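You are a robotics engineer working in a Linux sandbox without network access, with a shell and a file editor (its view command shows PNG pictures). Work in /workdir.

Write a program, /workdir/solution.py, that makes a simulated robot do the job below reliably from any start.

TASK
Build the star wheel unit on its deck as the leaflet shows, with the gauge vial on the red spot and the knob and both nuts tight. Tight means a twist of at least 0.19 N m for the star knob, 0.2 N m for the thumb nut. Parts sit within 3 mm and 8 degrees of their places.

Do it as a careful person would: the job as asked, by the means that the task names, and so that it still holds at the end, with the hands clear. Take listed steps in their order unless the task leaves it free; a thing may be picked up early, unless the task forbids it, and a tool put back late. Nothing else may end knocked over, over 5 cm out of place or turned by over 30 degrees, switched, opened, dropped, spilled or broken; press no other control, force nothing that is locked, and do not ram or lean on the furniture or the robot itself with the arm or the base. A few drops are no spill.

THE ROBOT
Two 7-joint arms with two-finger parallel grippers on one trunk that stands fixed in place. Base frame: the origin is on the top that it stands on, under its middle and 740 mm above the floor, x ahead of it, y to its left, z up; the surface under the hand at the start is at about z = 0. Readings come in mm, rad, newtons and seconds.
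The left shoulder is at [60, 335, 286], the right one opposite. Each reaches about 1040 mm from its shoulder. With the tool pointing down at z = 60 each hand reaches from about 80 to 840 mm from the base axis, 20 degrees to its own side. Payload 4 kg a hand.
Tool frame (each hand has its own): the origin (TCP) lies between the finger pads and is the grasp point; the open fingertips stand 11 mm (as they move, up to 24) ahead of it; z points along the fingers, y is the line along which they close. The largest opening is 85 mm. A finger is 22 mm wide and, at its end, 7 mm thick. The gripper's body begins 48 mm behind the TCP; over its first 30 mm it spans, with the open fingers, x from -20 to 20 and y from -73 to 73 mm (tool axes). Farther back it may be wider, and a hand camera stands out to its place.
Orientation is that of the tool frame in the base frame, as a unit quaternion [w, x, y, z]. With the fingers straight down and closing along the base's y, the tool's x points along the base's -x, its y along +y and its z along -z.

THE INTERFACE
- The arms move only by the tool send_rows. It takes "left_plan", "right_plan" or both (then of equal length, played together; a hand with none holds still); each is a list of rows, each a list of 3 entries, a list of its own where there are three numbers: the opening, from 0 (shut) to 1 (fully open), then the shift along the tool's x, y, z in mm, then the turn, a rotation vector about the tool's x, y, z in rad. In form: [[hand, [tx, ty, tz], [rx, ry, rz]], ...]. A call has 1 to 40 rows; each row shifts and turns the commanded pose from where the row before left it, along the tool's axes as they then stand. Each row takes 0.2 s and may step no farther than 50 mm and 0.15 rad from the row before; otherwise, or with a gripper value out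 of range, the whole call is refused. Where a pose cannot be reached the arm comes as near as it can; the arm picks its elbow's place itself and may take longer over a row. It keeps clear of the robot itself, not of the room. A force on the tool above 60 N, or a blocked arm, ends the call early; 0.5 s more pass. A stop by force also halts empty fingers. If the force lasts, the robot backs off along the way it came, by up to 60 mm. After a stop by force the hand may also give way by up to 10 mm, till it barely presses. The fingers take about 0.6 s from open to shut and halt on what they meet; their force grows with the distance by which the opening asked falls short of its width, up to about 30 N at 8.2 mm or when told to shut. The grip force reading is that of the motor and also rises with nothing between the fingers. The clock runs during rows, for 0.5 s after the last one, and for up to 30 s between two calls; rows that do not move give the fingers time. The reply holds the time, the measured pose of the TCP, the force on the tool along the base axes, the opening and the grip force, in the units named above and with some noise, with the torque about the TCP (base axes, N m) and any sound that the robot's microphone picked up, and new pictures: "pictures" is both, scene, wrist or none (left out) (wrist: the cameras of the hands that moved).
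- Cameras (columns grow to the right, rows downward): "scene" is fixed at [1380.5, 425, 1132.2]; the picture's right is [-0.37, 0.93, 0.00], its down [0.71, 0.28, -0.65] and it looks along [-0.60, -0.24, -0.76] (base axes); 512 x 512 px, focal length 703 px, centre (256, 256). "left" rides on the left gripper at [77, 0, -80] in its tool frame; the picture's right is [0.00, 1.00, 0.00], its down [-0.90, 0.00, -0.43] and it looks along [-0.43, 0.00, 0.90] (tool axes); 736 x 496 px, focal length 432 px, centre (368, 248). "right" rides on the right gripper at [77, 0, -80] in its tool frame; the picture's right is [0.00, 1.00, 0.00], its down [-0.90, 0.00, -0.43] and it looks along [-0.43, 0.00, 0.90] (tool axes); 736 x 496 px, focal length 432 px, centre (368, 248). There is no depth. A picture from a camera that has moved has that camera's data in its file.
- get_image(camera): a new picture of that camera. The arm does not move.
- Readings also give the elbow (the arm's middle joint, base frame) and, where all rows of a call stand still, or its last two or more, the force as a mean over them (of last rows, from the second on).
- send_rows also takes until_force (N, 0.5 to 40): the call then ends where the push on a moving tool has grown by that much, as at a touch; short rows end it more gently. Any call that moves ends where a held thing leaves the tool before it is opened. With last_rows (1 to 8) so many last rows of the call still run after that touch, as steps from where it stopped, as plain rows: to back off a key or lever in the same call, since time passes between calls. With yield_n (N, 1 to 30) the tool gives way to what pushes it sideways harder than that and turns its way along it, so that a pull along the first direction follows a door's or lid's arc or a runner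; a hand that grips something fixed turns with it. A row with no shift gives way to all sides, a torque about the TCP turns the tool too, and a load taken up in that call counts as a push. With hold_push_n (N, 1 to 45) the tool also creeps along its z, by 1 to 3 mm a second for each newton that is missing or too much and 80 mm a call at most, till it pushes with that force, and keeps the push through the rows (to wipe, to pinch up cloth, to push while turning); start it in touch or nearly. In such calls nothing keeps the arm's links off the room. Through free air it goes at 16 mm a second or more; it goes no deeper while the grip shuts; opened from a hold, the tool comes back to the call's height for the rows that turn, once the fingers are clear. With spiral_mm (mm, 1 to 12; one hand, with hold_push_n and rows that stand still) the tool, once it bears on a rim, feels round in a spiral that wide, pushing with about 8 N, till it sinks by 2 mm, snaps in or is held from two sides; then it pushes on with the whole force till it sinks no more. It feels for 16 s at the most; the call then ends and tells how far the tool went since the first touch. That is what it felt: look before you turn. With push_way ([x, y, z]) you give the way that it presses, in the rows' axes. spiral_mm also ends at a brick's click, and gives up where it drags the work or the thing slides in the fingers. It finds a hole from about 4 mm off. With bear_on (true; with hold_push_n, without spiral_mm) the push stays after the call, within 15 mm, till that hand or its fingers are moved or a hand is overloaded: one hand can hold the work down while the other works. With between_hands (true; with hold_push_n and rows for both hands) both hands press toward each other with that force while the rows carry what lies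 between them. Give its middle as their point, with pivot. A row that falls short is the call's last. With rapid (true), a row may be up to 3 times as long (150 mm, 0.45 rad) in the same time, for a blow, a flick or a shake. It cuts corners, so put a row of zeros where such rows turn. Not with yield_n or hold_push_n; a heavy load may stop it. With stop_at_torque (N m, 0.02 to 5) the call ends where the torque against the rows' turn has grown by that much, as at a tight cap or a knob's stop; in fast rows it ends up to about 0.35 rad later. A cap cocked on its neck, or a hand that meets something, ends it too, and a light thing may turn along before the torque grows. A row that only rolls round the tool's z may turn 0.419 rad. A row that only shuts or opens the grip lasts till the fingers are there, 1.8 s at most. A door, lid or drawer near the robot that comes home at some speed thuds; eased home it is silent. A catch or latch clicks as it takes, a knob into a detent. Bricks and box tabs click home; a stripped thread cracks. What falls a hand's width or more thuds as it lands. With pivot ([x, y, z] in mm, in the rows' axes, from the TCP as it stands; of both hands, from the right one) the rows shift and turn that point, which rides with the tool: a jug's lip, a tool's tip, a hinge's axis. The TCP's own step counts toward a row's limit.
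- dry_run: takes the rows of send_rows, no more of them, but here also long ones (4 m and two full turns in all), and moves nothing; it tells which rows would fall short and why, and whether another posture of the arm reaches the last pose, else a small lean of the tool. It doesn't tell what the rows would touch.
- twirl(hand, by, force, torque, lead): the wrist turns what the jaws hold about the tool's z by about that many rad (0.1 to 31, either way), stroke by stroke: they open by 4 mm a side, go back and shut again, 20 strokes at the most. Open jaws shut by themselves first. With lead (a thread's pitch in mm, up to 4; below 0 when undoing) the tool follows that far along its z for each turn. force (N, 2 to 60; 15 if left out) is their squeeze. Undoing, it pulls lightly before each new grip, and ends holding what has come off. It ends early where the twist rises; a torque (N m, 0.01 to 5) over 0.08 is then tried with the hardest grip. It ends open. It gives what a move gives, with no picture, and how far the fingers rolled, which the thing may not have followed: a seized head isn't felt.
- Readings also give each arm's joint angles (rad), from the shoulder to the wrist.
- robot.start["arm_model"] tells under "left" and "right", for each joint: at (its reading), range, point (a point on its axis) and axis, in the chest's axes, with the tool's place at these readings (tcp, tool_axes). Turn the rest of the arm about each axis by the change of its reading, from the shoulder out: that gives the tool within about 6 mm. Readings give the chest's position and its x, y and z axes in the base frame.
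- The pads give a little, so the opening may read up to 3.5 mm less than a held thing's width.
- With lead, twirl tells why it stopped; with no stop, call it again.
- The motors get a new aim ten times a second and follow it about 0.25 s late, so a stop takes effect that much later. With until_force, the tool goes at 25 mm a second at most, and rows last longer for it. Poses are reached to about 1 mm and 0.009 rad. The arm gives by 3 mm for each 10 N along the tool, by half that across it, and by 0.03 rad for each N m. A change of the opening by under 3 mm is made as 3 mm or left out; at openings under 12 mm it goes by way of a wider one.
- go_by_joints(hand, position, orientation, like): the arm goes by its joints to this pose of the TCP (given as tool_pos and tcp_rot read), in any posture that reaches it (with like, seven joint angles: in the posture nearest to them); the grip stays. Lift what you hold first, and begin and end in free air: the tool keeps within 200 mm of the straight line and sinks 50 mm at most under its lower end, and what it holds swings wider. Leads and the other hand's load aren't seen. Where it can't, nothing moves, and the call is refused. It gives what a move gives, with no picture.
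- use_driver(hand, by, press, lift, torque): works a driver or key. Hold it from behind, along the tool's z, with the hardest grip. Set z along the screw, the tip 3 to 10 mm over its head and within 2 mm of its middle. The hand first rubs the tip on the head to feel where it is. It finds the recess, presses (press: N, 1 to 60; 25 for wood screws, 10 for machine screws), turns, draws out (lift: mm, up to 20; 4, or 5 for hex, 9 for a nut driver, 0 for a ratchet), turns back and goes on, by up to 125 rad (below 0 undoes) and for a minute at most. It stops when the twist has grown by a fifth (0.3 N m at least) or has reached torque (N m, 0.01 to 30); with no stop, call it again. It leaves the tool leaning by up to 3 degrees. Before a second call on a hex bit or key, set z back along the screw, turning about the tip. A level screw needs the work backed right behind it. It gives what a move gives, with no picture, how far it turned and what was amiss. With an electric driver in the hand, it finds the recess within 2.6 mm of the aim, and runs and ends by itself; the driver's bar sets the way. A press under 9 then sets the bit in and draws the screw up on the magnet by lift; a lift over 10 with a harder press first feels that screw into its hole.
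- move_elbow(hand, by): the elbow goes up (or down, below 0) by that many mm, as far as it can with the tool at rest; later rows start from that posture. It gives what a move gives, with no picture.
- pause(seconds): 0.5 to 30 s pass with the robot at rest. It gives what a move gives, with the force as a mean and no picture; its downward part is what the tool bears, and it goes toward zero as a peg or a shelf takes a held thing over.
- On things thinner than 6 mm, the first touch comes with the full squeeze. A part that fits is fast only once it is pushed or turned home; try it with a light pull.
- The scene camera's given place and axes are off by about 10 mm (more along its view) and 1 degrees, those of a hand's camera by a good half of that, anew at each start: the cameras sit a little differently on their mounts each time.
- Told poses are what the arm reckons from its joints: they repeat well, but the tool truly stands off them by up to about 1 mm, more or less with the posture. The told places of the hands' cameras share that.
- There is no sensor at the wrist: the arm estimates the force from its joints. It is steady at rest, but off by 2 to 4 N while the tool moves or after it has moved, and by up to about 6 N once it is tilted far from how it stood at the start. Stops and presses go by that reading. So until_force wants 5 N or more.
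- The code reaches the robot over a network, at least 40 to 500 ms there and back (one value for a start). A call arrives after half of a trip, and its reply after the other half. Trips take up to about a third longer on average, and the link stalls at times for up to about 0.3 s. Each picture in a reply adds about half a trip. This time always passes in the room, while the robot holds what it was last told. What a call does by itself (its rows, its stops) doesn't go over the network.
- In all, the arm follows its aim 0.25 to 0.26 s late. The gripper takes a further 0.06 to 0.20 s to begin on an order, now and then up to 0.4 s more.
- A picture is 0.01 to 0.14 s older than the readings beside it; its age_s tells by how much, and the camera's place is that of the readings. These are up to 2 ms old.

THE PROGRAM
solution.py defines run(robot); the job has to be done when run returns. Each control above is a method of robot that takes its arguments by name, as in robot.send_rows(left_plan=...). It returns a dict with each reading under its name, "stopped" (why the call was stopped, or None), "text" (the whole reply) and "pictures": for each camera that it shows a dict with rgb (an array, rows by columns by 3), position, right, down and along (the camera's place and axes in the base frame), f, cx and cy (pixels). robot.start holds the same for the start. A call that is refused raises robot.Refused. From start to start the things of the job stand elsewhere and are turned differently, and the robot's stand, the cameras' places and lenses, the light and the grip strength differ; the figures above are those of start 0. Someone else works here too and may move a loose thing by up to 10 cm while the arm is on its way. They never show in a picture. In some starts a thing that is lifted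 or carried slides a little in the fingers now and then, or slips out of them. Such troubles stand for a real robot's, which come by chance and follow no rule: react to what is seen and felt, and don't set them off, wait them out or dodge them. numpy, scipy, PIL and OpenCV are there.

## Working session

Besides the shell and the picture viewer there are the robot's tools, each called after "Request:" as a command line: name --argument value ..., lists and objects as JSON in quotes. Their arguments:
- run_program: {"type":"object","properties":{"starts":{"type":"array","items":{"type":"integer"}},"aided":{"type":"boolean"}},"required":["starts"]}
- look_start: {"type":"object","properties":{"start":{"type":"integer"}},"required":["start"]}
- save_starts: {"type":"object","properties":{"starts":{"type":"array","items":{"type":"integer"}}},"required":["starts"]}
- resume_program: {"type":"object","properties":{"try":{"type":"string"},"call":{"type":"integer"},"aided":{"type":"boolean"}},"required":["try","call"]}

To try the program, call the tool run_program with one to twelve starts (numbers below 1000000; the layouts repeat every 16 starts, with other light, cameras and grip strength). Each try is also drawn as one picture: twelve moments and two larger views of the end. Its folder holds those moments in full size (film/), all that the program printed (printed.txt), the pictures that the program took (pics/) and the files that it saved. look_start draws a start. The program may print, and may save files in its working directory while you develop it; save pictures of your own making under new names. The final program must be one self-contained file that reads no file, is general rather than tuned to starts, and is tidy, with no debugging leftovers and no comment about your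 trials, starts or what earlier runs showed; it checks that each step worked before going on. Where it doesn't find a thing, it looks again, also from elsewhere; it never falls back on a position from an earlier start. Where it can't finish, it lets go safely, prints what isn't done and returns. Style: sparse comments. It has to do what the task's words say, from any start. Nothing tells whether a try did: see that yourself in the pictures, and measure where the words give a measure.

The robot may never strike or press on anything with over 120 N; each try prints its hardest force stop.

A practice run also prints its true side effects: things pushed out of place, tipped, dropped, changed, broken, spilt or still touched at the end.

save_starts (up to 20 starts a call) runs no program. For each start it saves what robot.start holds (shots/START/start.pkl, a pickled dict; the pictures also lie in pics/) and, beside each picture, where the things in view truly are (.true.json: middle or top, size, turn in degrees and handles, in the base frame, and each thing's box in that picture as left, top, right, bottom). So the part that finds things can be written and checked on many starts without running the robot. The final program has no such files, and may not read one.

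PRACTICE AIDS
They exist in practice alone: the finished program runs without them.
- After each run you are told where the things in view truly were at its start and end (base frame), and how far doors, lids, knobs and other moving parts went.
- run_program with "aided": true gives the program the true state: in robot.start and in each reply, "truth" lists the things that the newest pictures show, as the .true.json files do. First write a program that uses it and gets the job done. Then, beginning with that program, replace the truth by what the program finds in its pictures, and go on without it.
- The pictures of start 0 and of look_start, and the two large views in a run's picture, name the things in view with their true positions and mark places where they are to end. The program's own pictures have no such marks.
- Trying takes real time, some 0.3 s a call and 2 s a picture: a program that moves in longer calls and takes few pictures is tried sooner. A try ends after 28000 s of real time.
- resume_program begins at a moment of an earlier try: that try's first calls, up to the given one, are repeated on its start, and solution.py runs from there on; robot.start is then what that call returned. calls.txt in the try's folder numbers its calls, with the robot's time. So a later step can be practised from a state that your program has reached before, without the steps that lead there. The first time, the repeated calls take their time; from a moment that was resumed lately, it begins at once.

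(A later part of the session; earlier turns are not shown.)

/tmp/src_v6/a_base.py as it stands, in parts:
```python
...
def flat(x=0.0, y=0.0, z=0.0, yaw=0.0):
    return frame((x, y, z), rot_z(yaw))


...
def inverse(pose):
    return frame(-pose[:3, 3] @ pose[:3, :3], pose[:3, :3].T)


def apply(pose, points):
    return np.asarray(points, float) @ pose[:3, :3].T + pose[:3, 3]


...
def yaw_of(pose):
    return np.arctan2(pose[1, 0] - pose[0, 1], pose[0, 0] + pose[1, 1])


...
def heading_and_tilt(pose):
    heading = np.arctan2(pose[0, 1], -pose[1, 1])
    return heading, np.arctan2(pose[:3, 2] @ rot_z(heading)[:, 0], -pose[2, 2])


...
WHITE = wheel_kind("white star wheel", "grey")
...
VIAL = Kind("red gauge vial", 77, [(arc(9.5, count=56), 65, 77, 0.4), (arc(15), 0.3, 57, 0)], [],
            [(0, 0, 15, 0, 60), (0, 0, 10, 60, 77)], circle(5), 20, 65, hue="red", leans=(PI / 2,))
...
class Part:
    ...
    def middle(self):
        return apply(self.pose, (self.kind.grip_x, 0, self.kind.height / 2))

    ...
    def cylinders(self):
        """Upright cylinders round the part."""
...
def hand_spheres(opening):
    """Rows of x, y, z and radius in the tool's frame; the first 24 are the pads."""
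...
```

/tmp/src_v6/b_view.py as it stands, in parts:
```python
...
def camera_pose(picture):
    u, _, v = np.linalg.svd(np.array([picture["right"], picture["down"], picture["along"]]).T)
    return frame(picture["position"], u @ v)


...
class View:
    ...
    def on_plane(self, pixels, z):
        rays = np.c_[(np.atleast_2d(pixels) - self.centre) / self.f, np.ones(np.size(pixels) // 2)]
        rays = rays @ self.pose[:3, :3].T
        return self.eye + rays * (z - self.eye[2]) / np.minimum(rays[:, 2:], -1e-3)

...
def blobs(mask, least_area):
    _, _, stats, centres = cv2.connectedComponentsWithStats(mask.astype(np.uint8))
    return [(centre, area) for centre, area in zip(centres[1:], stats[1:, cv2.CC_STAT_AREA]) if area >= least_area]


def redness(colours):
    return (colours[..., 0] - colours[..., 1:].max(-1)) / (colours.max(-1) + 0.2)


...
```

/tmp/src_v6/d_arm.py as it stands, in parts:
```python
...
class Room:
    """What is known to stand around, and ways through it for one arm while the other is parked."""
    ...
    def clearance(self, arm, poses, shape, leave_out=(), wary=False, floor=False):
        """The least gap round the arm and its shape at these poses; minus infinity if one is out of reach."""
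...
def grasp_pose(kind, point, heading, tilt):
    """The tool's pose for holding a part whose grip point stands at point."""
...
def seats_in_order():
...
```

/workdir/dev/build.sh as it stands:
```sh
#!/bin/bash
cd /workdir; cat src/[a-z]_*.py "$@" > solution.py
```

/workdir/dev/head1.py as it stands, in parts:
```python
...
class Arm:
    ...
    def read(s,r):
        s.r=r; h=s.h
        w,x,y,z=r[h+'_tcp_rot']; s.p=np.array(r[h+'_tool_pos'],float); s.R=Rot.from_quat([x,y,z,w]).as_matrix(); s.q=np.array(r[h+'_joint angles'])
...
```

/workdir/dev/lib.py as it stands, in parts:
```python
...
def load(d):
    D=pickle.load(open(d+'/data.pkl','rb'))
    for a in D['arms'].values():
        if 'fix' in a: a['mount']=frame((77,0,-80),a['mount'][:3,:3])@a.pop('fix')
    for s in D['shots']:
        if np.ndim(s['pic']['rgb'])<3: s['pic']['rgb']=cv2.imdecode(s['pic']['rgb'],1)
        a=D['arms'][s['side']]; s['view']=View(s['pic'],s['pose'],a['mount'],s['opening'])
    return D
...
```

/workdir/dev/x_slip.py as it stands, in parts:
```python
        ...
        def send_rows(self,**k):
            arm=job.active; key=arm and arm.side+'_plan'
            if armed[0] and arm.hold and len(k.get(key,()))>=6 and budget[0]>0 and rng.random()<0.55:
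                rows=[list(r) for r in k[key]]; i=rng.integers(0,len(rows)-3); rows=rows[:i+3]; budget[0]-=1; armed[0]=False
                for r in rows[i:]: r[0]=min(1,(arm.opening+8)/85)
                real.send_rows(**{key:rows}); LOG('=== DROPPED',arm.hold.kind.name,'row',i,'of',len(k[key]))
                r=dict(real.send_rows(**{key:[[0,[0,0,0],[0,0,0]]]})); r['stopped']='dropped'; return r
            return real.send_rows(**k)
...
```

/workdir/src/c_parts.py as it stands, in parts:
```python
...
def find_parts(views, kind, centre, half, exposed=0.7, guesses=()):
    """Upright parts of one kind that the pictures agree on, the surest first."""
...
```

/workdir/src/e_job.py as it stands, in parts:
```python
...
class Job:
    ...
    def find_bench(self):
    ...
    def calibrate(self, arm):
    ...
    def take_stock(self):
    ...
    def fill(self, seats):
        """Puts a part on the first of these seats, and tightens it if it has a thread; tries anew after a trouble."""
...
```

Request:
run_program --starts '[144,145,146,147,148,152]'

```text
start 144: the program ran to its end; ended at 1884 s after 709 calls; force stops 0; side effects: none; picture: runs/041_start144/film.png
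truly, at the start (base frame, mm): bronze collar middle [422.0, 167.0, 5.0], turned 73.0 degrees; white star wheel middle [902.0, 133.0, 11.0], turned -136.0 degrees; black spacer middle [487.0, -104.0, 7.0], turned -53.0 degrees; blue star wheel middle [816.0, -66.0, 11.0], turned 97.0 degrees; curved guide middle [248.0, -192.0, 6.0], turned 30.0 degrees; red gauge vial middle [927.0, -84.0, 39.0], turned 123.0 degrees; clamp disc middle [185.0, 112.0, 5.0], turned 0.0 degrees; steel sleeve middle [617.0, -121.0, 11.0], turned 154.0 degrees; steel sleeve middle [299.0, 40.0, 11.0], turned 170.0 degrees; star knob middle [185.0, 9.0, 14.0], turned 163.0 degrees; thumb nut middle [487.0, 146.0, 13.0], turned 126.0 degrees; thumb nut middle [343.0, 91.0, 13.0], turned -3.0 degrees; leaflet middle [615.0, -256.0, 133.0], turned 179.0 degrees
truly, at the end (base frame, mm): white star wheel middle [600.0, 0.0, 33.0], turned 91.0 degrees; blue star wheel middle [600.0, 0.0, 69.0], turned -180.0 degrees; curved guide middle [600.0, 82.0, 40.0], turned 180.0 degrees; red gauge vial middle [600.0, 64.0, 51.0], turned 28.0 degrees; clamp disc middle [600.0, 0.0, 85.0], turned -30.0 degrees; star knob middle [600.0, 0.0, 105.0], turned -168.0 degrees; thumb nut middle [672.0, 75.0, 59.0], turned 143.0 degrees; thumb nut middle [528.0, 75.0, 59.0], turned 148.0 degrees; leaflet middle [615.0, -256.0, 133.0], turned 179.0 degrees
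Trying again: the white star wheel slipped out of the fingers
Trying again: the steel sleeve slipped out of the fingers
The star wheel unit is built.

start 145: the program ran to its end; ended at 1663 s after 589 calls; force stops 0; side effects: none; picture: runs/041_start145/film.png
truly, at the start (base frame, mm): bronze collar middle [510.0, 202.0, 5.0], turned -87.0 degrees; white star wheel middle [804.0, 126.0, 11.0], turned 154.0 degrees; black spacer middle [283.0, 251.0, 7.0], turned -42.0 degrees; blue star wheel middle [835.0, -47.0, 11.0], turned 174.0 degrees; curved guide middle [236.0, -125.0, 6.0], turned -173.0 degrees; red gauge vial middle [656.0, 199.0, 39.0], turned 145.0 degrees; clamp disc middle [532.0, -132.0, 5.0], turned 71.0 degrees; steel sleeve middle [560.0, 184.0, 11.0], turned 75.0 degrees; steel sleeve middle [259.0, -220.0, 11.0], turned 34.0 degrees; star knob middle [305.0, 18.0, 14.0], turned 54.0 degrees; thumb nut middle [405.0, -37.0, 13.0], turned -44.0 degrees; thumb nut middle [177.0, -18.0, 13.0], turned 76.0 degrees; leaflet middle [609.0, -290.0, 133.0], turned 179.0 degrees
truly, at the end (base frame, mm): white star wheel middle [550.0, 0.0, 33.0], turned -180.0 degrees; blue star wheel middle [550.0, 0.0, 69.0], turned 90.0 degrees; curved guide middle [550.0, 82.0, 40.0], turned 180.0 degrees; red gauge vial middle [549.0, 64.0, 51.0], turned 127.0 degrees; clamp disc middle [550.0, 1.0, 85.0], turned 85.0 degrees; star knob middle [550.0, 0.0, 105.0], turned 89.0 degrees; thumb nut middle [622.0, 75.0, 59.0], turned -99.0 degrees; thumb nut middle [478.0, 75.0, 59.0], turned 88.0 degrees; leaflet middle [609.0, -290.0, 133.0], turned 179.0 degrees
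The star wheel unit is built.

start 146: the program ran to its end; ended at 1936 s after 776 calls; force stops 0; side effects: none; picture: runs/041_start146/film.png
truly, at the start (base frame, mm): bronze collar middle [346.0, 273.0, 5.0], turned 158.0 degrees; white star wheel middle [894.0, 132.0, 11.0], turned 168.0 degrees; black spacer middle [657.0, 160.0, 7.0], turned 56.0 degrees; blue star wheel middle [905.0, -93.0, 11.0], turned -30.0 degrees; curved guide middle [284.0, -197.0, 6.0], turned -98.0 degrees; red gauge vial middle [777.0, 127.0, 39.0], turned 112.0 degrees; clamp disc middle [513.0, -115.0, 5.0], turned -26.0 degrees; steel sleeve middle [231.0, -4.0, 11.0], turned 56.0 degrees; steel sleeve middle [328.0, 110.0, 11.0], turned -86.0 degrees; star knob middle [304.0, -33.0, 14.0], turned 112.0 degrees; thumb nut middle [489.0, 244.0, 13.0], turned -6.0 degrees; thumb nut middle [356.0, 29.0, 13.0], turned 108.0 degrees; leaflet middle [598.0, -302.0, 133.0], turned 177.0 degrees
truly, at the end (base frame, mm): white star wheel middle [600.0, 0.0, 33.0], turned 90.0 degrees; blue star wheel middle [600.0, 0.0, 69.0], turned -90.0 degrees; curved guide middle [600.0, 82.0, 40.0], turned 180.0 degrees; red gauge vial middle [601.0, 64.0, 51.0], turned 60.0 degrees; clamp disc middle [600.0, 0.0, 85.0], turned 35.0 degrees; star knob middle [600.0, 0.0, 105.0], turned 138.0 degrees; thumb nut middle [528.0, 75.0, 59.0], turned -48.0 degrees; thumb nut middle [672.0, 75.0, 59.0], turned 114.0 degrees; leaflet middle [598.0, -302.0, 133.0], turned 177.0 degrees
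Trying again: the white star wheel was missed
Trying again: the red gauge vial is not where it was
The star wheel unit is built.

start 147: the program ran to its end; ended at 1526 s after 579 calls; force stops 0; side effects: none; picture: runs/041_start147/film.png
truly, at the start (base frame, mm): bronze collar middle [418.0, 202.0, 5.0], turned -160.0 degrees; white star wheel middle [677.0, 222.0, 11.0], turned -179.0 degrees; black spacer middle [495.0, 187.0, 7.0], turned -74.0 degrees; blue star wheel middle [837.0, 34.0, 11.0], turned -123.0 degrees; curved guide middle [178.0, -41.0, 6.0], turned -16.0 degrees; red gauge vial middle [664.0, -31.0, 39.0], turned -27.0 degrees; clamp disc middle [273.0, -254.0, 5.0], turned 15.0 degrees; steel sleeve middle [326.0, -78.0, 11.0], turned -109.0 degrees; steel sleeve middle [340.0, 150.0, 11.0], turned 178.0 degrees; star knob middle [215.0, 145.0, 14.0], turned -9.0 degrees; thumb nut middle [524.0, -162.0, 13.0], turned -143.0 degrees; thumb nut middle [136.0, 58.0, 13.0], turned -54.0 degrees; leaflet middle [571.0, -294.0, 133.0], turned -180.0 degrees
truly, at the end (base frame, mm): white star wheel middle [500.0, 0.0, 33.0], turned 180.0 degrees; blue star wheel middle [500.0, 0.0, 69.0], turned 180.0 degrees; curved guide middle [500.0, 82.0, 40.0], turned -180.0 degrees; red gauge vial middle [501.0, 64.0, 51.0], turned -26.0 degrees; clamp disc middle [500.0, 0.0, 85.0], turned 100.0 degrees; star knob middle [500.0, 0.0, 105.0], turned 10.0 degrees; thumb nut middle [572.0, 75.0, 59.0], turned -151.0 degrees; thumb nut middle [428.0, 75.0, 59.0], turned -84.0 degrees; leaflet middle [571.0, -294.0, 133.0], turned -180.0 degrees
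The star wheel unit is built.

start 148: the program ran to its end; ended at 1844 s after 740 calls; force stops 0; side effects: none; picture: runs/041_start148/film.png
truly, at the start (base frame, mm): bronze collar middle [381.0, 201.0, 5.0], turned -42.0 degrees; white star wheel middle [620.0, 291.0, 11.0], turned 88.0 degrees; black spacer middle [409.0, -122.0, 7.0], turned -19.0 degrees; blue star wheel middle [792.0, 6.0, 11.0], turned 148.0 degrees; curved guide middle [158.0, -111.0, 6.0], turned 64.0 degrees; red gauge vial middle [884.0, -138.0, 39.0], turned -5.0 degrees; clamp disc middle [488.0, 185.0, 5.0], turned -140.0 degrees; steel sleeve middle [274.0, -11.0, 11.0], turned -98.0 degrees; steel sleeve middle [406.0, -52.0, 11.0], turned 167.0 degrees; star knob middle [334.0, -38.0, 14.0], turned -135.0 degrees; thumb nut middle [318.0, 120.0, 13.0], turned 75.0 degrees; thumb nut middle [220.0, 86.0, 13.0], turned 100.0 degrees; leaflet middle [550.0, -288.0, 133.0], turned -180.0 degrees
truly, at the end (base frame, mm): white star wheel middle [550.0, 0.0, 33.0], turned 90.0 degrees; blue star wheel middle [550.0, 0.0, 69.0], turned 179.0 degrees; curved guide middle [550.0, 82.0, 40.0], turned -180.0 degrees; red gauge vial middle [550.0, 63.0, 51.0], turned -88.0 degrees; clamp disc middle [550.0, 0.0, 85.0], turned -137.0 degrees; star knob middle [550.0, 0.0, 105.0], turned -116.0 degrees; thumb nut middle [478.0, 75.0, 59.0], turned 61.0 degrees; thumb nut middle [622.0, 75.0, 59.0], turned 111.0 degrees; leaflet middle [550.0, -288.0, 133.0], turned -180.0 degrees
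Trying again: the blue star wheel slipped out of the fingers
Trying again: the steel sleeve was missed
Trying again: the red gauge vial slipped out of the fingers
The star wheel unit is built.

start 152: the program ran to its end; ended at 1451 s after 535 calls; force stops 0; side effects: none; picture: runs/041_start152/film.png
truly, at the start (base frame, mm): bronze collar middle [489.0, -21.0, 5.0], turned 163.0 degrees; white star wheel middle [215.0, 317.0, 11.0], turned 121.0 degrees; black spacer middle [370.0, -334.0, 7.0], turned -146.0 degrees; blue star wheel middle [412.0, 277.0, 11.0], turned 93.0 degrees; curved guide middle [236.0, -259.0, 6.0], turned 88.0 degrees; red gauge vial middle [404.0, 466.0, 39.0], turned 75.0 degrees; clamp disc middle [446.0, -138.0, 5.0], turned 4.0 degrees; steel sleeve middle [224.0, -120.0, 11.0], turned -179.0 degrees; steel sleeve middle [307.0, -139.0, 11.0], turned 16.0 degrees; star knob middle [450.0, -270.0, 14.0], turned -117.0 degrees; thumb nut middle [366.0, -188.0, 13.0], turned 116.0 degrees; thumb nut middle [572.0, -282.0, 13.0], turned -104.0 degrees; leaflet middle [639.0, 50.0, 133.0], turned -90.0 degrees
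truly, at the end (base frame, mm): white star wheel middle [350.0, 50.0, 33.0], turned -1.0 degrees; blue star wheel middle [350.0, 50.0, 69.0], turned 90.0 degrees; curved guide middle [268.0, 50.0, 40.0], turned -90.0 degrees; red gauge vial middle [285.0, 51.0, 51.0], turned 10.0 degrees; clamp disc middle [350.0, 50.0, 85.0], turned 9.0 degrees; steel sleeve middle [275.0, 122.0, 23.0], turned -127.0 degrees; steel sleeve middle [275.0, -22.0, 23.0], turned -26.0 degrees; star knob middle [350.0, 50.0, 105.0], turned -52.0 degrees; thumb nut middle [275.0, -22.0, 59.0], turned 88.0 degrees; thumb nut middle [275.0, 122.0, 59.0], turned -75.0 degrees
Trying again: the steel sleeve slipped out of the fingers
The star wheel unit is built.
```

```bash
cd /workdir && for d in runs/038_* runs/039_* runs/041_*; do echo -n "${d:5} twirls: "; grep -c twirl $d/calls.txt; done | tr '\n' ';'; echo; cat > dev/sheet.py <<'EOF'
import sys,glob,cv2,numpy as np
d,a,b=sys.argv[1],int(sys.argv[2]),int(sys.argv[3]); T=[]
for f in sorted(glob.glob(d+'/pics/*.png'),key=lambda f:int(f.split('/')[-1].split('_')[0])):
    n=int(f.split('/')[-1].split('_')[0])
    if a<=n<=b and 'scene' not in f: T.append(cv2.putText(cv2.resize(cv2.imread(f),(368,248)),f.split('/')[-1][:-4],(5,20),0,.6,(0,255,255),2))
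T=T[:24]; T+=[np.zeros_like(T[0])]*(-len(T)%4)
cv2.imwrite(sys.argv[4],np.vstack([np.hstack(T[i:i+4]) for i in range(0,len(T),4)]))
EOF
python3 dev/sheet.py runs/041_start146 130 260 /tmp/m.png; python3 dev/sheet.py runs/041_start148 265 400 /tmp/m2.png
```

```text
038_start132 twirls: 17;038_start133 twirls: 18;038_start134 twirls: 20;038_start135 twirls: 18;038_start136 twirls: 17;038_start137 twirls: 18;039_start138 twirls: 18;039_start139 twirls: 20;039_start140 twirls: 18;039_start141 twirls: 20;039_start142 twirls: 18;039_start143 twirls: 17;041_start144 twirls: 19;041_start145 twirls: 17;041_start146 twirls: 18;041_start147 twirls: 17;041_start148 twirls: 17;041_start152 twirls: 17;
```

View /tmp/m.png

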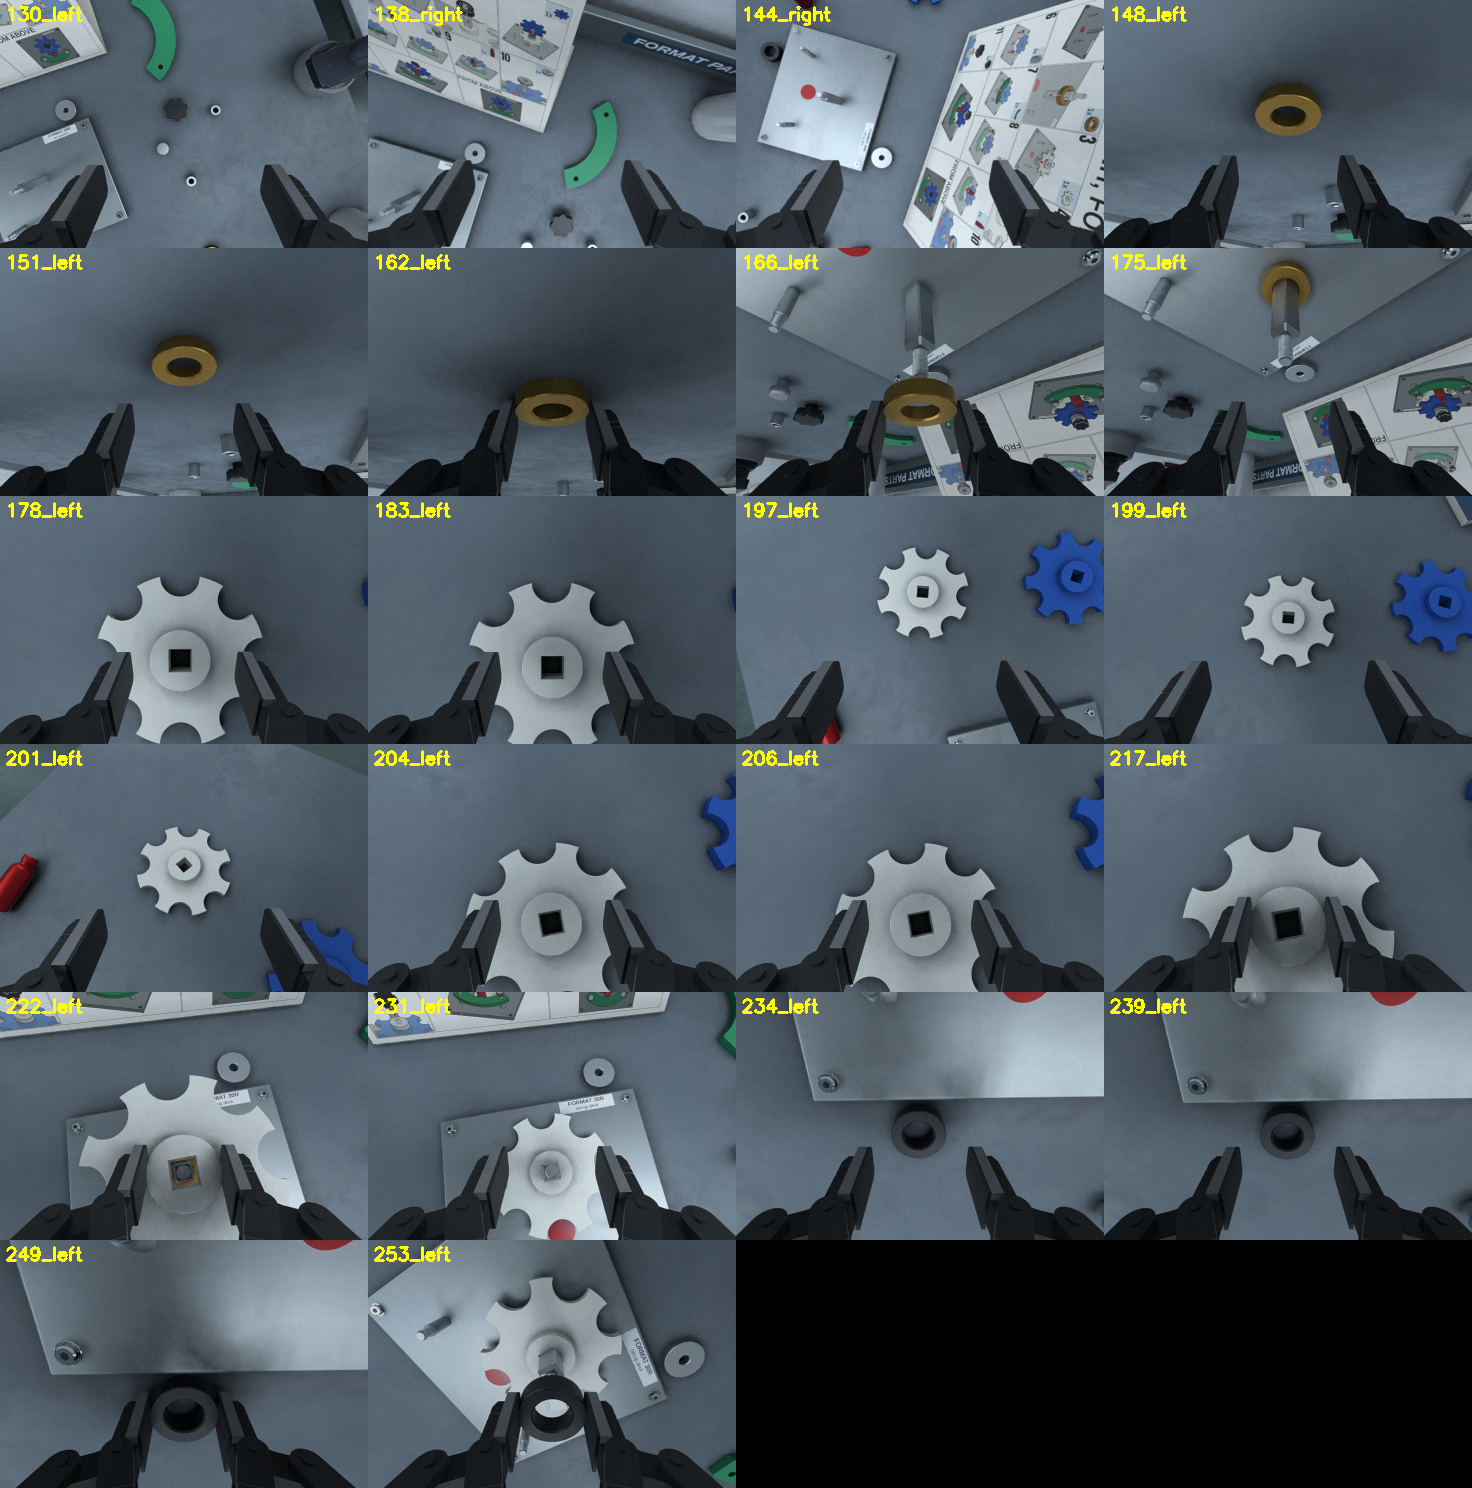

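View /tmp/m2.png

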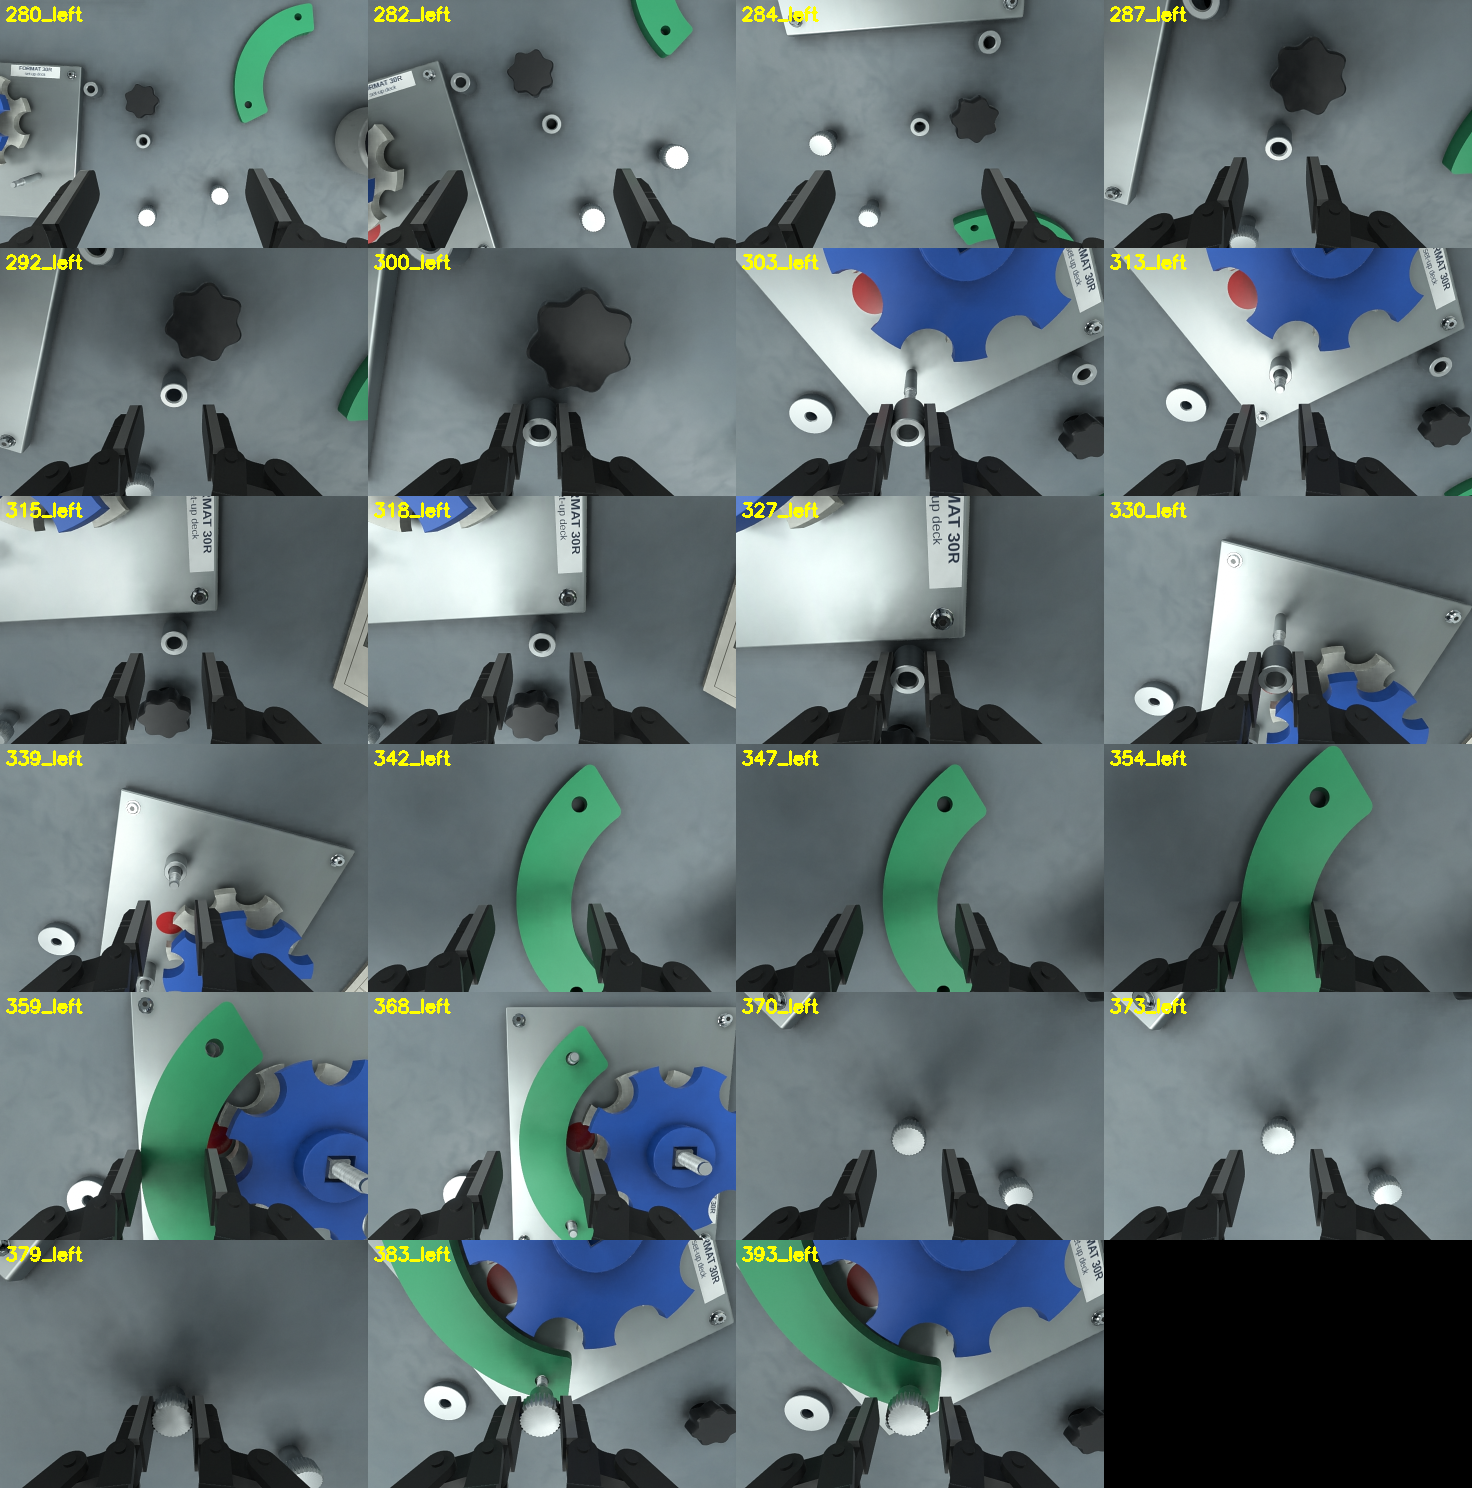

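```bash
cd /workdir && cat > dev/t_146.py <<'EOF'
exec(open('/workdir/dev/lib.py').read())
d='runs/041_start146'
D=pickle.load(open('runs/040_start139/data.pkl','rb')); st=D['start']
class Rb: start=st
nominal={a.side:a.mount for a in Job(Rb).arms}
for n in (178,183,197,199,201,204,206):
    f=glob.glob(d+'/pics/%d_*.json'%n)[0]; pic=json.load(open(f)); pic['rgb']=cv2.imread(f[:-4]+'png')[...,::-1]
    tool=camera_pose(pic)@inverse(nominal['left']); v=View(pic,tool,nominal['left'],60 if n not in(197,199,201) else 85)
    fd=find_parts([v],WHITE,np.array([894,132,0.]),120,.3)
    print(n,'tool',tool[:3,3].round(1),np.round(heading_and_tilt(tool),2),[(p.middle.round(),round(p.score,2),round(np.degrees(yaw_of(p.pose)))) for p in fd[:1]])
    if n in(197,201):
        for px,a in blobs((redness(v.image/v.grey)>.25),150): print('   red',v.on_plane(px,15)[0].round(),a)
EOF
python3 dev/t_146.py; awk '$1>=118 && $1<=160' runs/041_start146/calls.txt | tr '\n' ';'; ls runs/041_start146/film
```

```text
178 tool [891.9 131.   69.1] [-0.23  0.5 ] [(array([900., 131.,  11.]), np.float64(0.71), 77)]
183 tool [897.3 133.3  69. ] [-0.23  0.5 ] [(array([900., 131.,  11.]), np.float64(0.74), 77)]
197 tool [866.4 142.1 213.1] [-0.24  0.44] [(array([936., 121.,  11.]), np.float64(0.92), 72)]
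   red [773. 292.  15.] 1209
199 tool [865.5 139.2 193.5] [-0.24  0.64] [(array([936., 121.,  11.]), np.float64(0.92), 72)]
201 tool [850.9  69.8 181. ] [0.56 0.79] [(array([935., 122.,  11.]), np.float64(0.92), 72)]
   red [799. 300.  15.] 4921
204 tool [930.  123.7  68.7] [-0.5  0.7] [(array([936., 120.,  11.]), np.float64(0.79), 72)]
206 tool [931.  124.1  68.3] [-0.5  0.7] [(array([937., 120.,  11.]), np.float64(0.78), 72)]
118 273.7 s send_rows;119 279.2 s send_rows;120 280.1 s send_rows;121 281.1 s send_rows;122 282.1 s send_rows;123 283.1 s send_rows;124 284.1 s send_rows;125 285.0 s send_rows;126 285.9 s send_rows;127 286.8 s send_rows;128 288.9 s send_rows;129 289.8 s send_rows;130 290.8 s send_rows;131 291.7 s send_rows;132 293.5 s send_rows;133 294.4 s send_rows;134 296.1 s send_rows;135 304.9 s send_rows;136 305.8 s send_rows;137 306.8 s send_rows;138 307.7 s send_rows;139 308.6 s send_rows;140 309.6 s send_rows;141 315.4 s send_rows;142 316.4 s send_rows;143 317.5 s send_rows;144 320.6 s send_rows;145 321.5 s send_rows;146 327.0 s send_rows;147 327.9 s send_rows;148 329.0 s send_rows;149 329.9 s send_rows;150 330.8 s send_rows;151 331.7 s send_rows;152 332.6 s send_rows;153 333.8 s send_rows;154 334.7 s send_rows;155 335.6 s send_rows;156 336.5 s send_rows;157 338.6 s send_rows;158 339.5 s send_rows;159 340.6 s send_rows;160 341.5 s send_rows;00_0s.png
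01_53s.png
02_103s.png
03_144s.png
04_247s.png
05_359s.png
06_564s.png
07_865s.png
08_1149s.png
09_1348s.png
10_1666s.png
11_1936s.png
```

View /workdir/runs/041_start146/film.png

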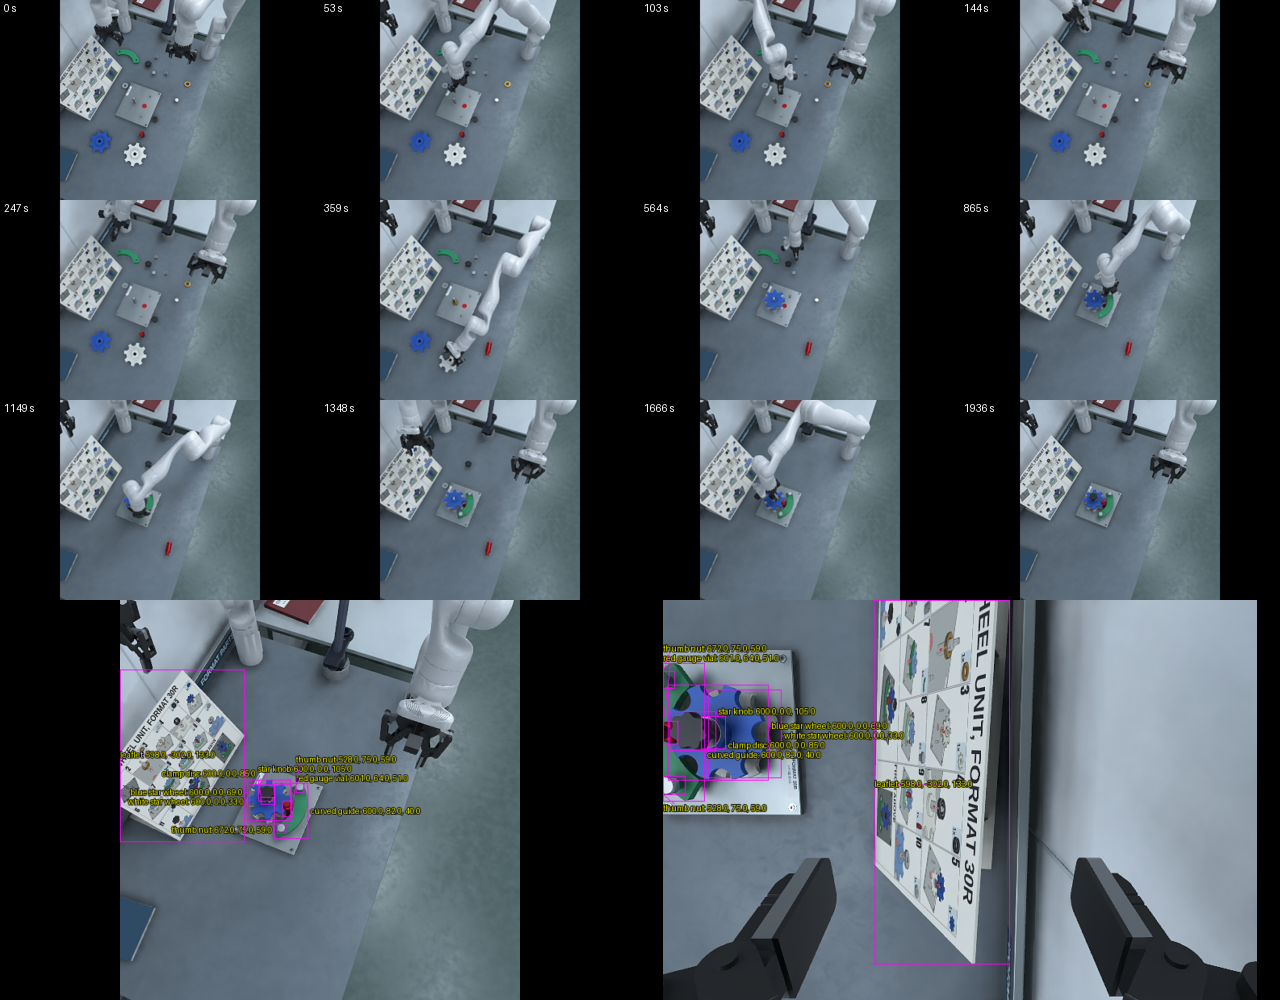

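```bash
cd /workdir && cat > dev/t_146b.py <<'EOF'
exec(open('/workdir/dev/lib.py').read())
vial=Part(VIAL,flat(777,127)); g=grasp_pose(WHITE,np.array([897,132,0.]),-.23,.5)
print(g[:3,3])
for o in (60,44,0):
    sh=hand_spheres(o); c=apply(g,sh[:,:3]); P=vial.cylinders()
    out=np.hypot(c[:,:1]-P[:,0],c[:,1:2]-P[:,1])-P[:,2]; over=np.maximum(c[:,2:]-P[:,4],P[:,3]-c[:,2:])
    d=np.hypot(np.maximum(out,0),np.maximum(over,0)).min(1)-sh[:,3]; i=d.argmin(); print(o,d[i],sh[i],c[i])
EOF
python3 dev/t_146b.py; cat > /workdir/solution.py <<'EOF'
def run(robot):
    def show(r):
        print(r['time_s'], r.get('stopped'), r['left_tool_pos'], r['left_opening'], r['left_ft_force'], r['left_elbow'])
        print([(t['name'], t['centre'], t['tilt']) for t in r.get('truth') or [] if 'vial' in t['name'] or 'white' in t['name']])
    print(robot.start['text'][:900])
    show(robot.start)
    show(robot.send_rows(left_plan=[[robot.start['left_opening']/85, [0,0,0],[0,0,0]]], pictures='both'))
EOF
```

```text
[894.32 132.63  36.64]
60 21.538723441353554 [-44.   0. -98.  19.] [810.97 152.14 101.54]
44 21.538723441353554 [-44.   0. -98.  19.] [810.97 152.14 101.54]
0 21.538723441353554 [-44.   0. -98.  19.] [810.97 152.14 101.54]
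```

Request:
resume_program --try "runs/041_start146" --call 141 --aided true

```text
start 146: the program ran to its end; ended at 317 s after 1 calls; force stops 0; side effects: star collar is still touched; picture: runs/042_start146/film.png
truly, at the start (base frame, mm): bronze collar middle [346.0, 273.0, 5.0], turned 158.0 degrees; white star wheel middle [894.0, 132.0, 11.0], turned 168.0 degrees; black spacer middle [657.0, 160.0, 7.0], turned 56.0 degrees; blue star wheel middle [905.0, -93.0, 11.0], turned -30.0 degrees; curved guide middle [284.0, -197.0, 6.0], turned -98.0 degrees; red gauge vial middle [777.0, 127.0, 39.0], turned 112.0 degrees; clamp disc middle [513.0, -115.0, 5.0], turned -26.0 degrees; steel sleeve middle [231.0, -4.0, 11.0], turned 56.0 degrees; steel sleeve middle [328.0, 110.0, 11.0], turned -86.0 degrees; star knob middle [304.0, -33.0, 14.0], turned 112.0 degrees; thumb nut middle [489.0, 244.0, 13.0], turned -6.0 degrees; thumb nut middle [356.0, 29.0, 13.0], turned 108.0 degrees; leaflet middle [598.0, -302.0, 133.0], turned 177.0 degrees
truly, at the end (base frame, mm): bronze collar middle [600.0, -1.0, 17.0], turned 140.0 degrees; white star wheel middle [894.0, 132.0, 11.0], turned 168.0 degrees; black spacer middle [657.0, 160.0, 7.0], turned 56.0 degrees; blue star wheel middle [905.0, -93.0, 11.0], turned -30.0 degrees; curved guide middle [284.0, -197.0, 6.0], turned -98.0 degrees; red gauge vial middle [777.0, 127.0, 39.0], turned 112.0 degrees; clamp disc middle [513.0, -115.0, 5.0], turned -26.0 degrees; steel sleeve middle [231.0, -4.0, 11.0], turned 56.0 degrees; steel sleeve middle [328.0, 110.0, 11.0], turned -86.0 degrees; star knob middle [304.0, -33.0, 14.0], turned 112.0 degrees; thumb nut middle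 [489.0, 244.0, 13.0], turned -6.0 degrees; thumb nut middle [356.0, 29.0, 13.0], turned 108.0 degrees; leaflet middle [598.0, -302.0, 133.0], turned 177.0 degrees
time_s: 315.4
left_tool_pos: [602.8, 2.3, 38.4]
left_tcp_rot: [0.098, 0.895, 0.369, -0.229]
left_ft_force: [-1.9, 2.2, 4.8]
left_wrist_torque: [0.11, -0.52, 0.23]
left_opening: 41.6
left_grasp_force: 29.0
left_joint angles: [0.412, 1.22, 0.271, 0.761, -0.695, 1.482, -0.894]
left_elbow: [425.0, 177.1, 429.0]
right_tool_pos: [529.6, -329.3, 451.8]
right_tcp_rot: [-0.002, 0.989, 0.001, 0.148]
right_ft_force: [-0.3, -1.2, 0.0]
right_wrist_torque: [0.12, -0.03, 0.1]
right_opening: 85.2
right_grasp_force: 0.0
right_joint angles: [0.22, 0.161, 0.284, 1.267, -0.066, 1.424, 0.056]
right_elbow: [128.0, -319.8, 701.0]
left joints allow a turn about the tool's z of: [4.363, -2.269]
chest position: [-0.2, 0.2, 285.9]
chest axes: [[1.0, 0.0, 0.0], [0.0, 1.0, 0.0], [0.0, 0.0, 1.0]]
stopped in row 24 (left hand): the force on the tool changed by as much as was asked; the commanded pose now lies on the r
315.4 stopped in row 24 (left hand): the force on the tool changed by as much as was asked; the commanded pose now lies on the row's line, as far along as the tool got [602.8, 2.3, 38.4] 41.6 [-1.9, 2.2, 4.8] [425.0, 177.1, 429.0]
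[('white star wheel', [894.0, 132.0, 11.0], 0), ('red gauge vial', [777.0, 127.0, 39.0], 0)]
316.9 None [602.5, 1.6, 39.1] 42.0 [-3.9, 0.8, 2.2] [424.1, 176.1, 430.0]
[('white star wheel', [894.0, 132.0, 11.0], 0), ('red gauge vial', [777.0, 127.0, 39.0], 0)]
```

```bash
cd /workdir && awk '$1>=143 && $1<=170' runs/041_start146/calls.txt | tr '\n' ';'; ls runs/041_start146/pics/*.png | wc -l;  ls runs/041_start146/pics/*.png | sed 's/.*\///' | sort -n | head -50 | tr '\n' ' '
```

```text
143 317.5 s send_rows;144 320.6 s send_rows;145 321.5 s send_rows;146 327.0 s send_rows;147 327.9 s send_rows;148 329.0 s send_rows;149 329.9 s send_rows;150 330.8 s send_rows;151 331.7 s send_rows;152 332.6 s send_rows;153 333.8 s send_rows;154 334.7 s send_rows;155 335.6 s send_rows;156 336.5 s send_rows;157 338.6 s send_rows;158 339.5 s send_rows;159 340.6 s send_rows;160 341.5 s send_rows;161 343.0 s send_rows;162 344.9 s send_rows;163 346.4 s send_rows;164 348.5 s send_rows;165 349.4 s send_rows;166 351.4 s send_rows;167 352.4 s send_rows;168 354.8 s send_rows;169 355.8 s send_rows;170 359.2 s send_rows;139
000_left.png 000_right.png 000_scene.png 007_left.png 008_right.png 009_scene.png 012_left.png 014_left.png 020_left.png 023_left.png 026_left.png 028_left.png 031_left.png 039_right.png 043_right.png 046_right.png 048_right.png 051_right.png 054_right.png 062_right.png 075_left.png 087_right.png 094_right.png 102_left.png 104_left.png 107_left.png 111_right.png 113_right.png 120_left.png 122_left.png 125_left.png 127_left.png 130_left.png 138_right.png 144_right.png 148_left.png 151_left.png 162_left.png 166_left.png 175_left.png 178_left.png 183_left.png 197_left.png 199_left.png 201_left.png 204_left.png 206_left.png 217_left.png 222_left.png 231_left.png 
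```

Request:
resume_program --try "runs/041_start146" --call 157 --aided true

```text
start 146: the program ran to its end; ended at 340 s after 1 calls; force stops 0; side effects: none; picture: runs/043_start146/film.png
truly, at the start (base frame, mm): bronze collar middle [346.0, 273.0, 5.0], turned 158.0 degrees; white star wheel middle [894.0, 132.0, 11.0], turned 168.0 degrees; black spacer middle [657.0, 160.0, 7.0], turned 56.0 degrees; blue star wheel middle [905.0, -93.0, 11.0], turned -30.0 degrees; curved guide middle [284.0, -197.0, 6.0], turned -98.0 degrees; red gauge vial middle [777.0, 127.0, 39.0], turned 112.0 degrees; clamp disc middle [513.0, -115.0, 5.0], turned -26.0 degrees; steel sleeve middle [231.0, -4.0, 11.0], turned 56.0 degrees; steel sleeve middle [328.0, 110.0, 11.0], turned -86.0 degrees; star knob middle [304.0, -33.0, 14.0], turned 112.0 degrees; thumb nut middle [489.0, 244.0, 13.0], turned -6.0 degrees; thumb nut middle [356.0, 29.0, 13.0], turned 108.0 degrees; leaflet middle [598.0, -302.0, 133.0], turned 177.0 degrees
truly, at the end (base frame, mm): bronze collar middle [600.0, -1.0, 17.0], turned 139.0 degrees; white star wheel middle [926.0, 107.0, 11.0], turned 168.0 degrees; blue star wheel middle [905.0, -93.0, 11.0], turned -30.0 degrees; curved guide middle [284.0, -197.0, 6.0], turned -98.0 degrees; red gauge vial middle [796.0, 302.0, 15.0], turned 98.0 degrees; clamp disc middle [513.0, -115.0, 5.0], turned -26.0 degrees; steel sleeve middle [231.0, -4.0, 11.0], turned 56.0 degrees; steel sleeve middle [328.0, 110.0, 11.0], turned -86.0 degrees; star knob middle [304.0, -33.0, 14.0], turned 112.0 degrees; thumb nut middle [489.0, 244.0, 13.0], turned -6.0 degrees; thumb nut middle [356.0, 29.0, 13.0], turned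 108.0 degrees; leaflet middle [598.0, -302.0, 133.0], turned 177.0 degrees
time_s: 338.6
left_tool_pos: [895.7, 132.5, 35.2]
left_tcp_rot: [0.027, 0.963, -0.111, 0.246]
left_ft_force: [-2.6, -3.4, 0.8]
left_wrist_torque: [0.45, -0.29, 0.38]
left_opening: 60.0
left_grasp_force: 0.1
left_joint angles: [0.293, 1.318, 0.278, 0.531, -0.326, 0.813, 0.105]
left_elbow: [452.0, 217.1, 389.0]
right_tool_pos: [529.6, -329.3, 451.8]
right_tcp_rot: [-0.002, 0.989, 0.001, 0.148]
right_ft_force: [-0.2, -1.2, 0.1]
right_wrist_torque: [0.12, -0.02, 0.1]
right_opening: 85.2
right_grasp_force: 0.0
right_joint angles: [0.22, 0.161, 0.284, 1.267, -0.066, 1.424, 0.056]
right_elbow: [128.0, -319.8, 701.0]
left joints allow a turn about the tool's z of: [3.142, -3.316]
chest position: [-0.2, 0.2, 285.9]
chest axes: [[1.0, 0.0, 0.0], [0.0, 1.0, 0.0], [0.0, 0.0, 1.0]]
338.6 None [895.7, 132.5, 35.2] 60.0 [-2.6, -3.4, 0.8] [452.0, 217.1, 389.0]
[('white star wheel', [926.0, 107.0, 11.0], 0), ('red gauge vial', [796.0, 302.0, 15.0], 90)]
339.5 None [895.9, 132.6, 36.2] 60.0 [-2.5, -3.3, 0.5] [452.0, 217.0, 390.0]
[('white star wheel', [926.0, 107.0, 11.0], 0), ('red gauge vial', [796.0, 302.0, 15.0], 90)]
```

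Request:
resume_program --try "runs/041_start146" --call 146 --aided true

```text
start 146: the program ran to its end; ended at 328 s after 1 calls; force stops 0; side effects: none; picture: runs/044_start146/film.png
truly, at the start (base frame, mm): bronze collar middle [346.0, 273.0, 5.0], turned 158.0 degrees; white star wheel middle [894.0, 132.0, 11.0], turned 168.0 degrees; black spacer middle [657.0, 160.0, 7.0], turned 56.0 degrees; blue star wheel middle [905.0, -93.0, 11.0], turned -30.0 degrees; curved guide middle [284.0, -197.0, 6.0], turned -98.0 degrees; red gauge vial middle [777.0, 127.0, 39.0], turned 112.0 degrees; clamp disc middle [513.0, -115.0, 5.0], turned -26.0 degrees; steel sleeve middle [231.0, -4.0, 11.0], turned 56.0 degrees; steel sleeve middle [328.0, 110.0, 11.0], turned -86.0 degrees; star knob middle [304.0, -33.0, 14.0], turned 112.0 degrees; thumb nut middle [489.0, 244.0, 13.0], turned -6.0 degrees; thumb nut middle [356.0, 29.0, 13.0], turned 108.0 degrees; leaflet middle [598.0, -302.0, 133.0], turned 177.0 degrees
truly, at the end (base frame, mm): bronze collar middle [600.0, -1.0, 17.0], turned 139.0 degrees; white star wheel middle [898.0, 132.0, 11.0], turned 167.0 degrees; blue star wheel middle [905.0, -93.0, 11.0], turned -30.0 degrees; curved guide middle [284.0, -197.0, 6.0], turned -98.0 degrees; red gauge vial middle [797.0, 296.0, 15.0], turned -82.0 degrees; clamp disc middle [513.0, -115.0, 5.0], turned -26.0 degrees; steel sleeve middle [231.0, -4.0, 11.0], turned 56.0 degrees; steel sleeve middle [328.0, 110.0, 11.0], turned -86.0 degrees; star knob middle [304.0, -33.0, 14.0], turned 112.0 degrees; thumb nut middle [489.0, 244.0, 13.0], turned -6.0 degrees; thumb nut middle [356.0, 29.0, 13.0], turned 108.0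 degrees; leaflet middle [598.0, -302.0, 133.0], turned 177.0 degrees
time_s: 327.0
left_tool_pos: [890.7, 131.0, 68.4]
left_tcp_rot: [0.027, 0.963, -0.111, 0.246]
left_ft_force: [-2.3, -2.6, -0.3]
left_wrist_torque: [0.27, -0.25, 0.28]
left_opening: 60.0
left_grasp_force: 0.1
left_joint angles: [0.302, 1.26, 0.284, 0.559, -0.326, 0.846, 0.103]
left_elbow: [445.0, 216.1, 413.0]
right_tool_pos: [529.6, -329.2, 451.9]
right_tcp_rot: [-0.002, 0.989, 0.001, 0.148]
right_ft_force: [-0.3, -1.1, -0.1]
right_wrist_torque: [0.11, -0.03, 0.1]
right_opening: 85.2
right_grasp_force: 0.0
right_joint angles: [0.22, 0.161, 0.284, 1.267, -0.066, 1.424, 0.056]
right_elbow: [128.0, -319.8, 701.0]
left joints allow a turn about the tool's z of: [3.142, -3.316]
chest position: [-0.2, 0.2, 285.9]
chest axes: [[1.0, 0.0, 0.0], [0.0, 1.0, 0.0], [0.0, 0.0, 1.0]]
327.0 None [890.7, 131.0, 68.4] 60.0 [-2.3, -2.6, -0.3] [445.0, 216.1, 413.0]
[('white star wheel', [898.0, 132.0, 11.0], 0), ('red gauge vial', [804.0, 240.0, 15.0], 90)]
327.9 None [890.6, 130.8, 68.6] 60.0 [-2.6, -2.4, -1.0] [445.0, 216.1, 413.0]
[('white star wheel', [898.0, 132.0, 11.0], 0), ('red gauge vial', [798.0, 288.0, 15.0], 90)]
```

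```bash
cd /workdir && cat > dev/x_two.py <<'EOF'
def DEV_RUN(job):
    real=Room.route
    def route(self,arm,start,goal,shape,leave_out=()):
        legs=real(self,arm,start,goal,shape,leave_out)
        if len(self.parts)>11 and legs and np.allclose(start,arm.goal):
            LOG('ROUTE',start[:3,3],heading_and_tilt(start),goal[:3,3],heading_and_tilt(goal),'top',legs[1][0][2,3],'gap',self.clearance(arm,legs[1],shape,leave_out),[(p[:3,3].round().tolist()) for p in legs[1]])
        return legs
    Room.route=route
    job.find_bench()
    for arm in job.arms: job.calibrate(arm)
    job.take_stock()
    for p in job.room.parts: LOG(p.kind.name,p.middle,p.score)
    for seats in seats_in_order()[:2]: job.fill(seats)
EOF
dev/build.sh dev/x_log.py dev/x_two.py
```

```text
(no output)
```

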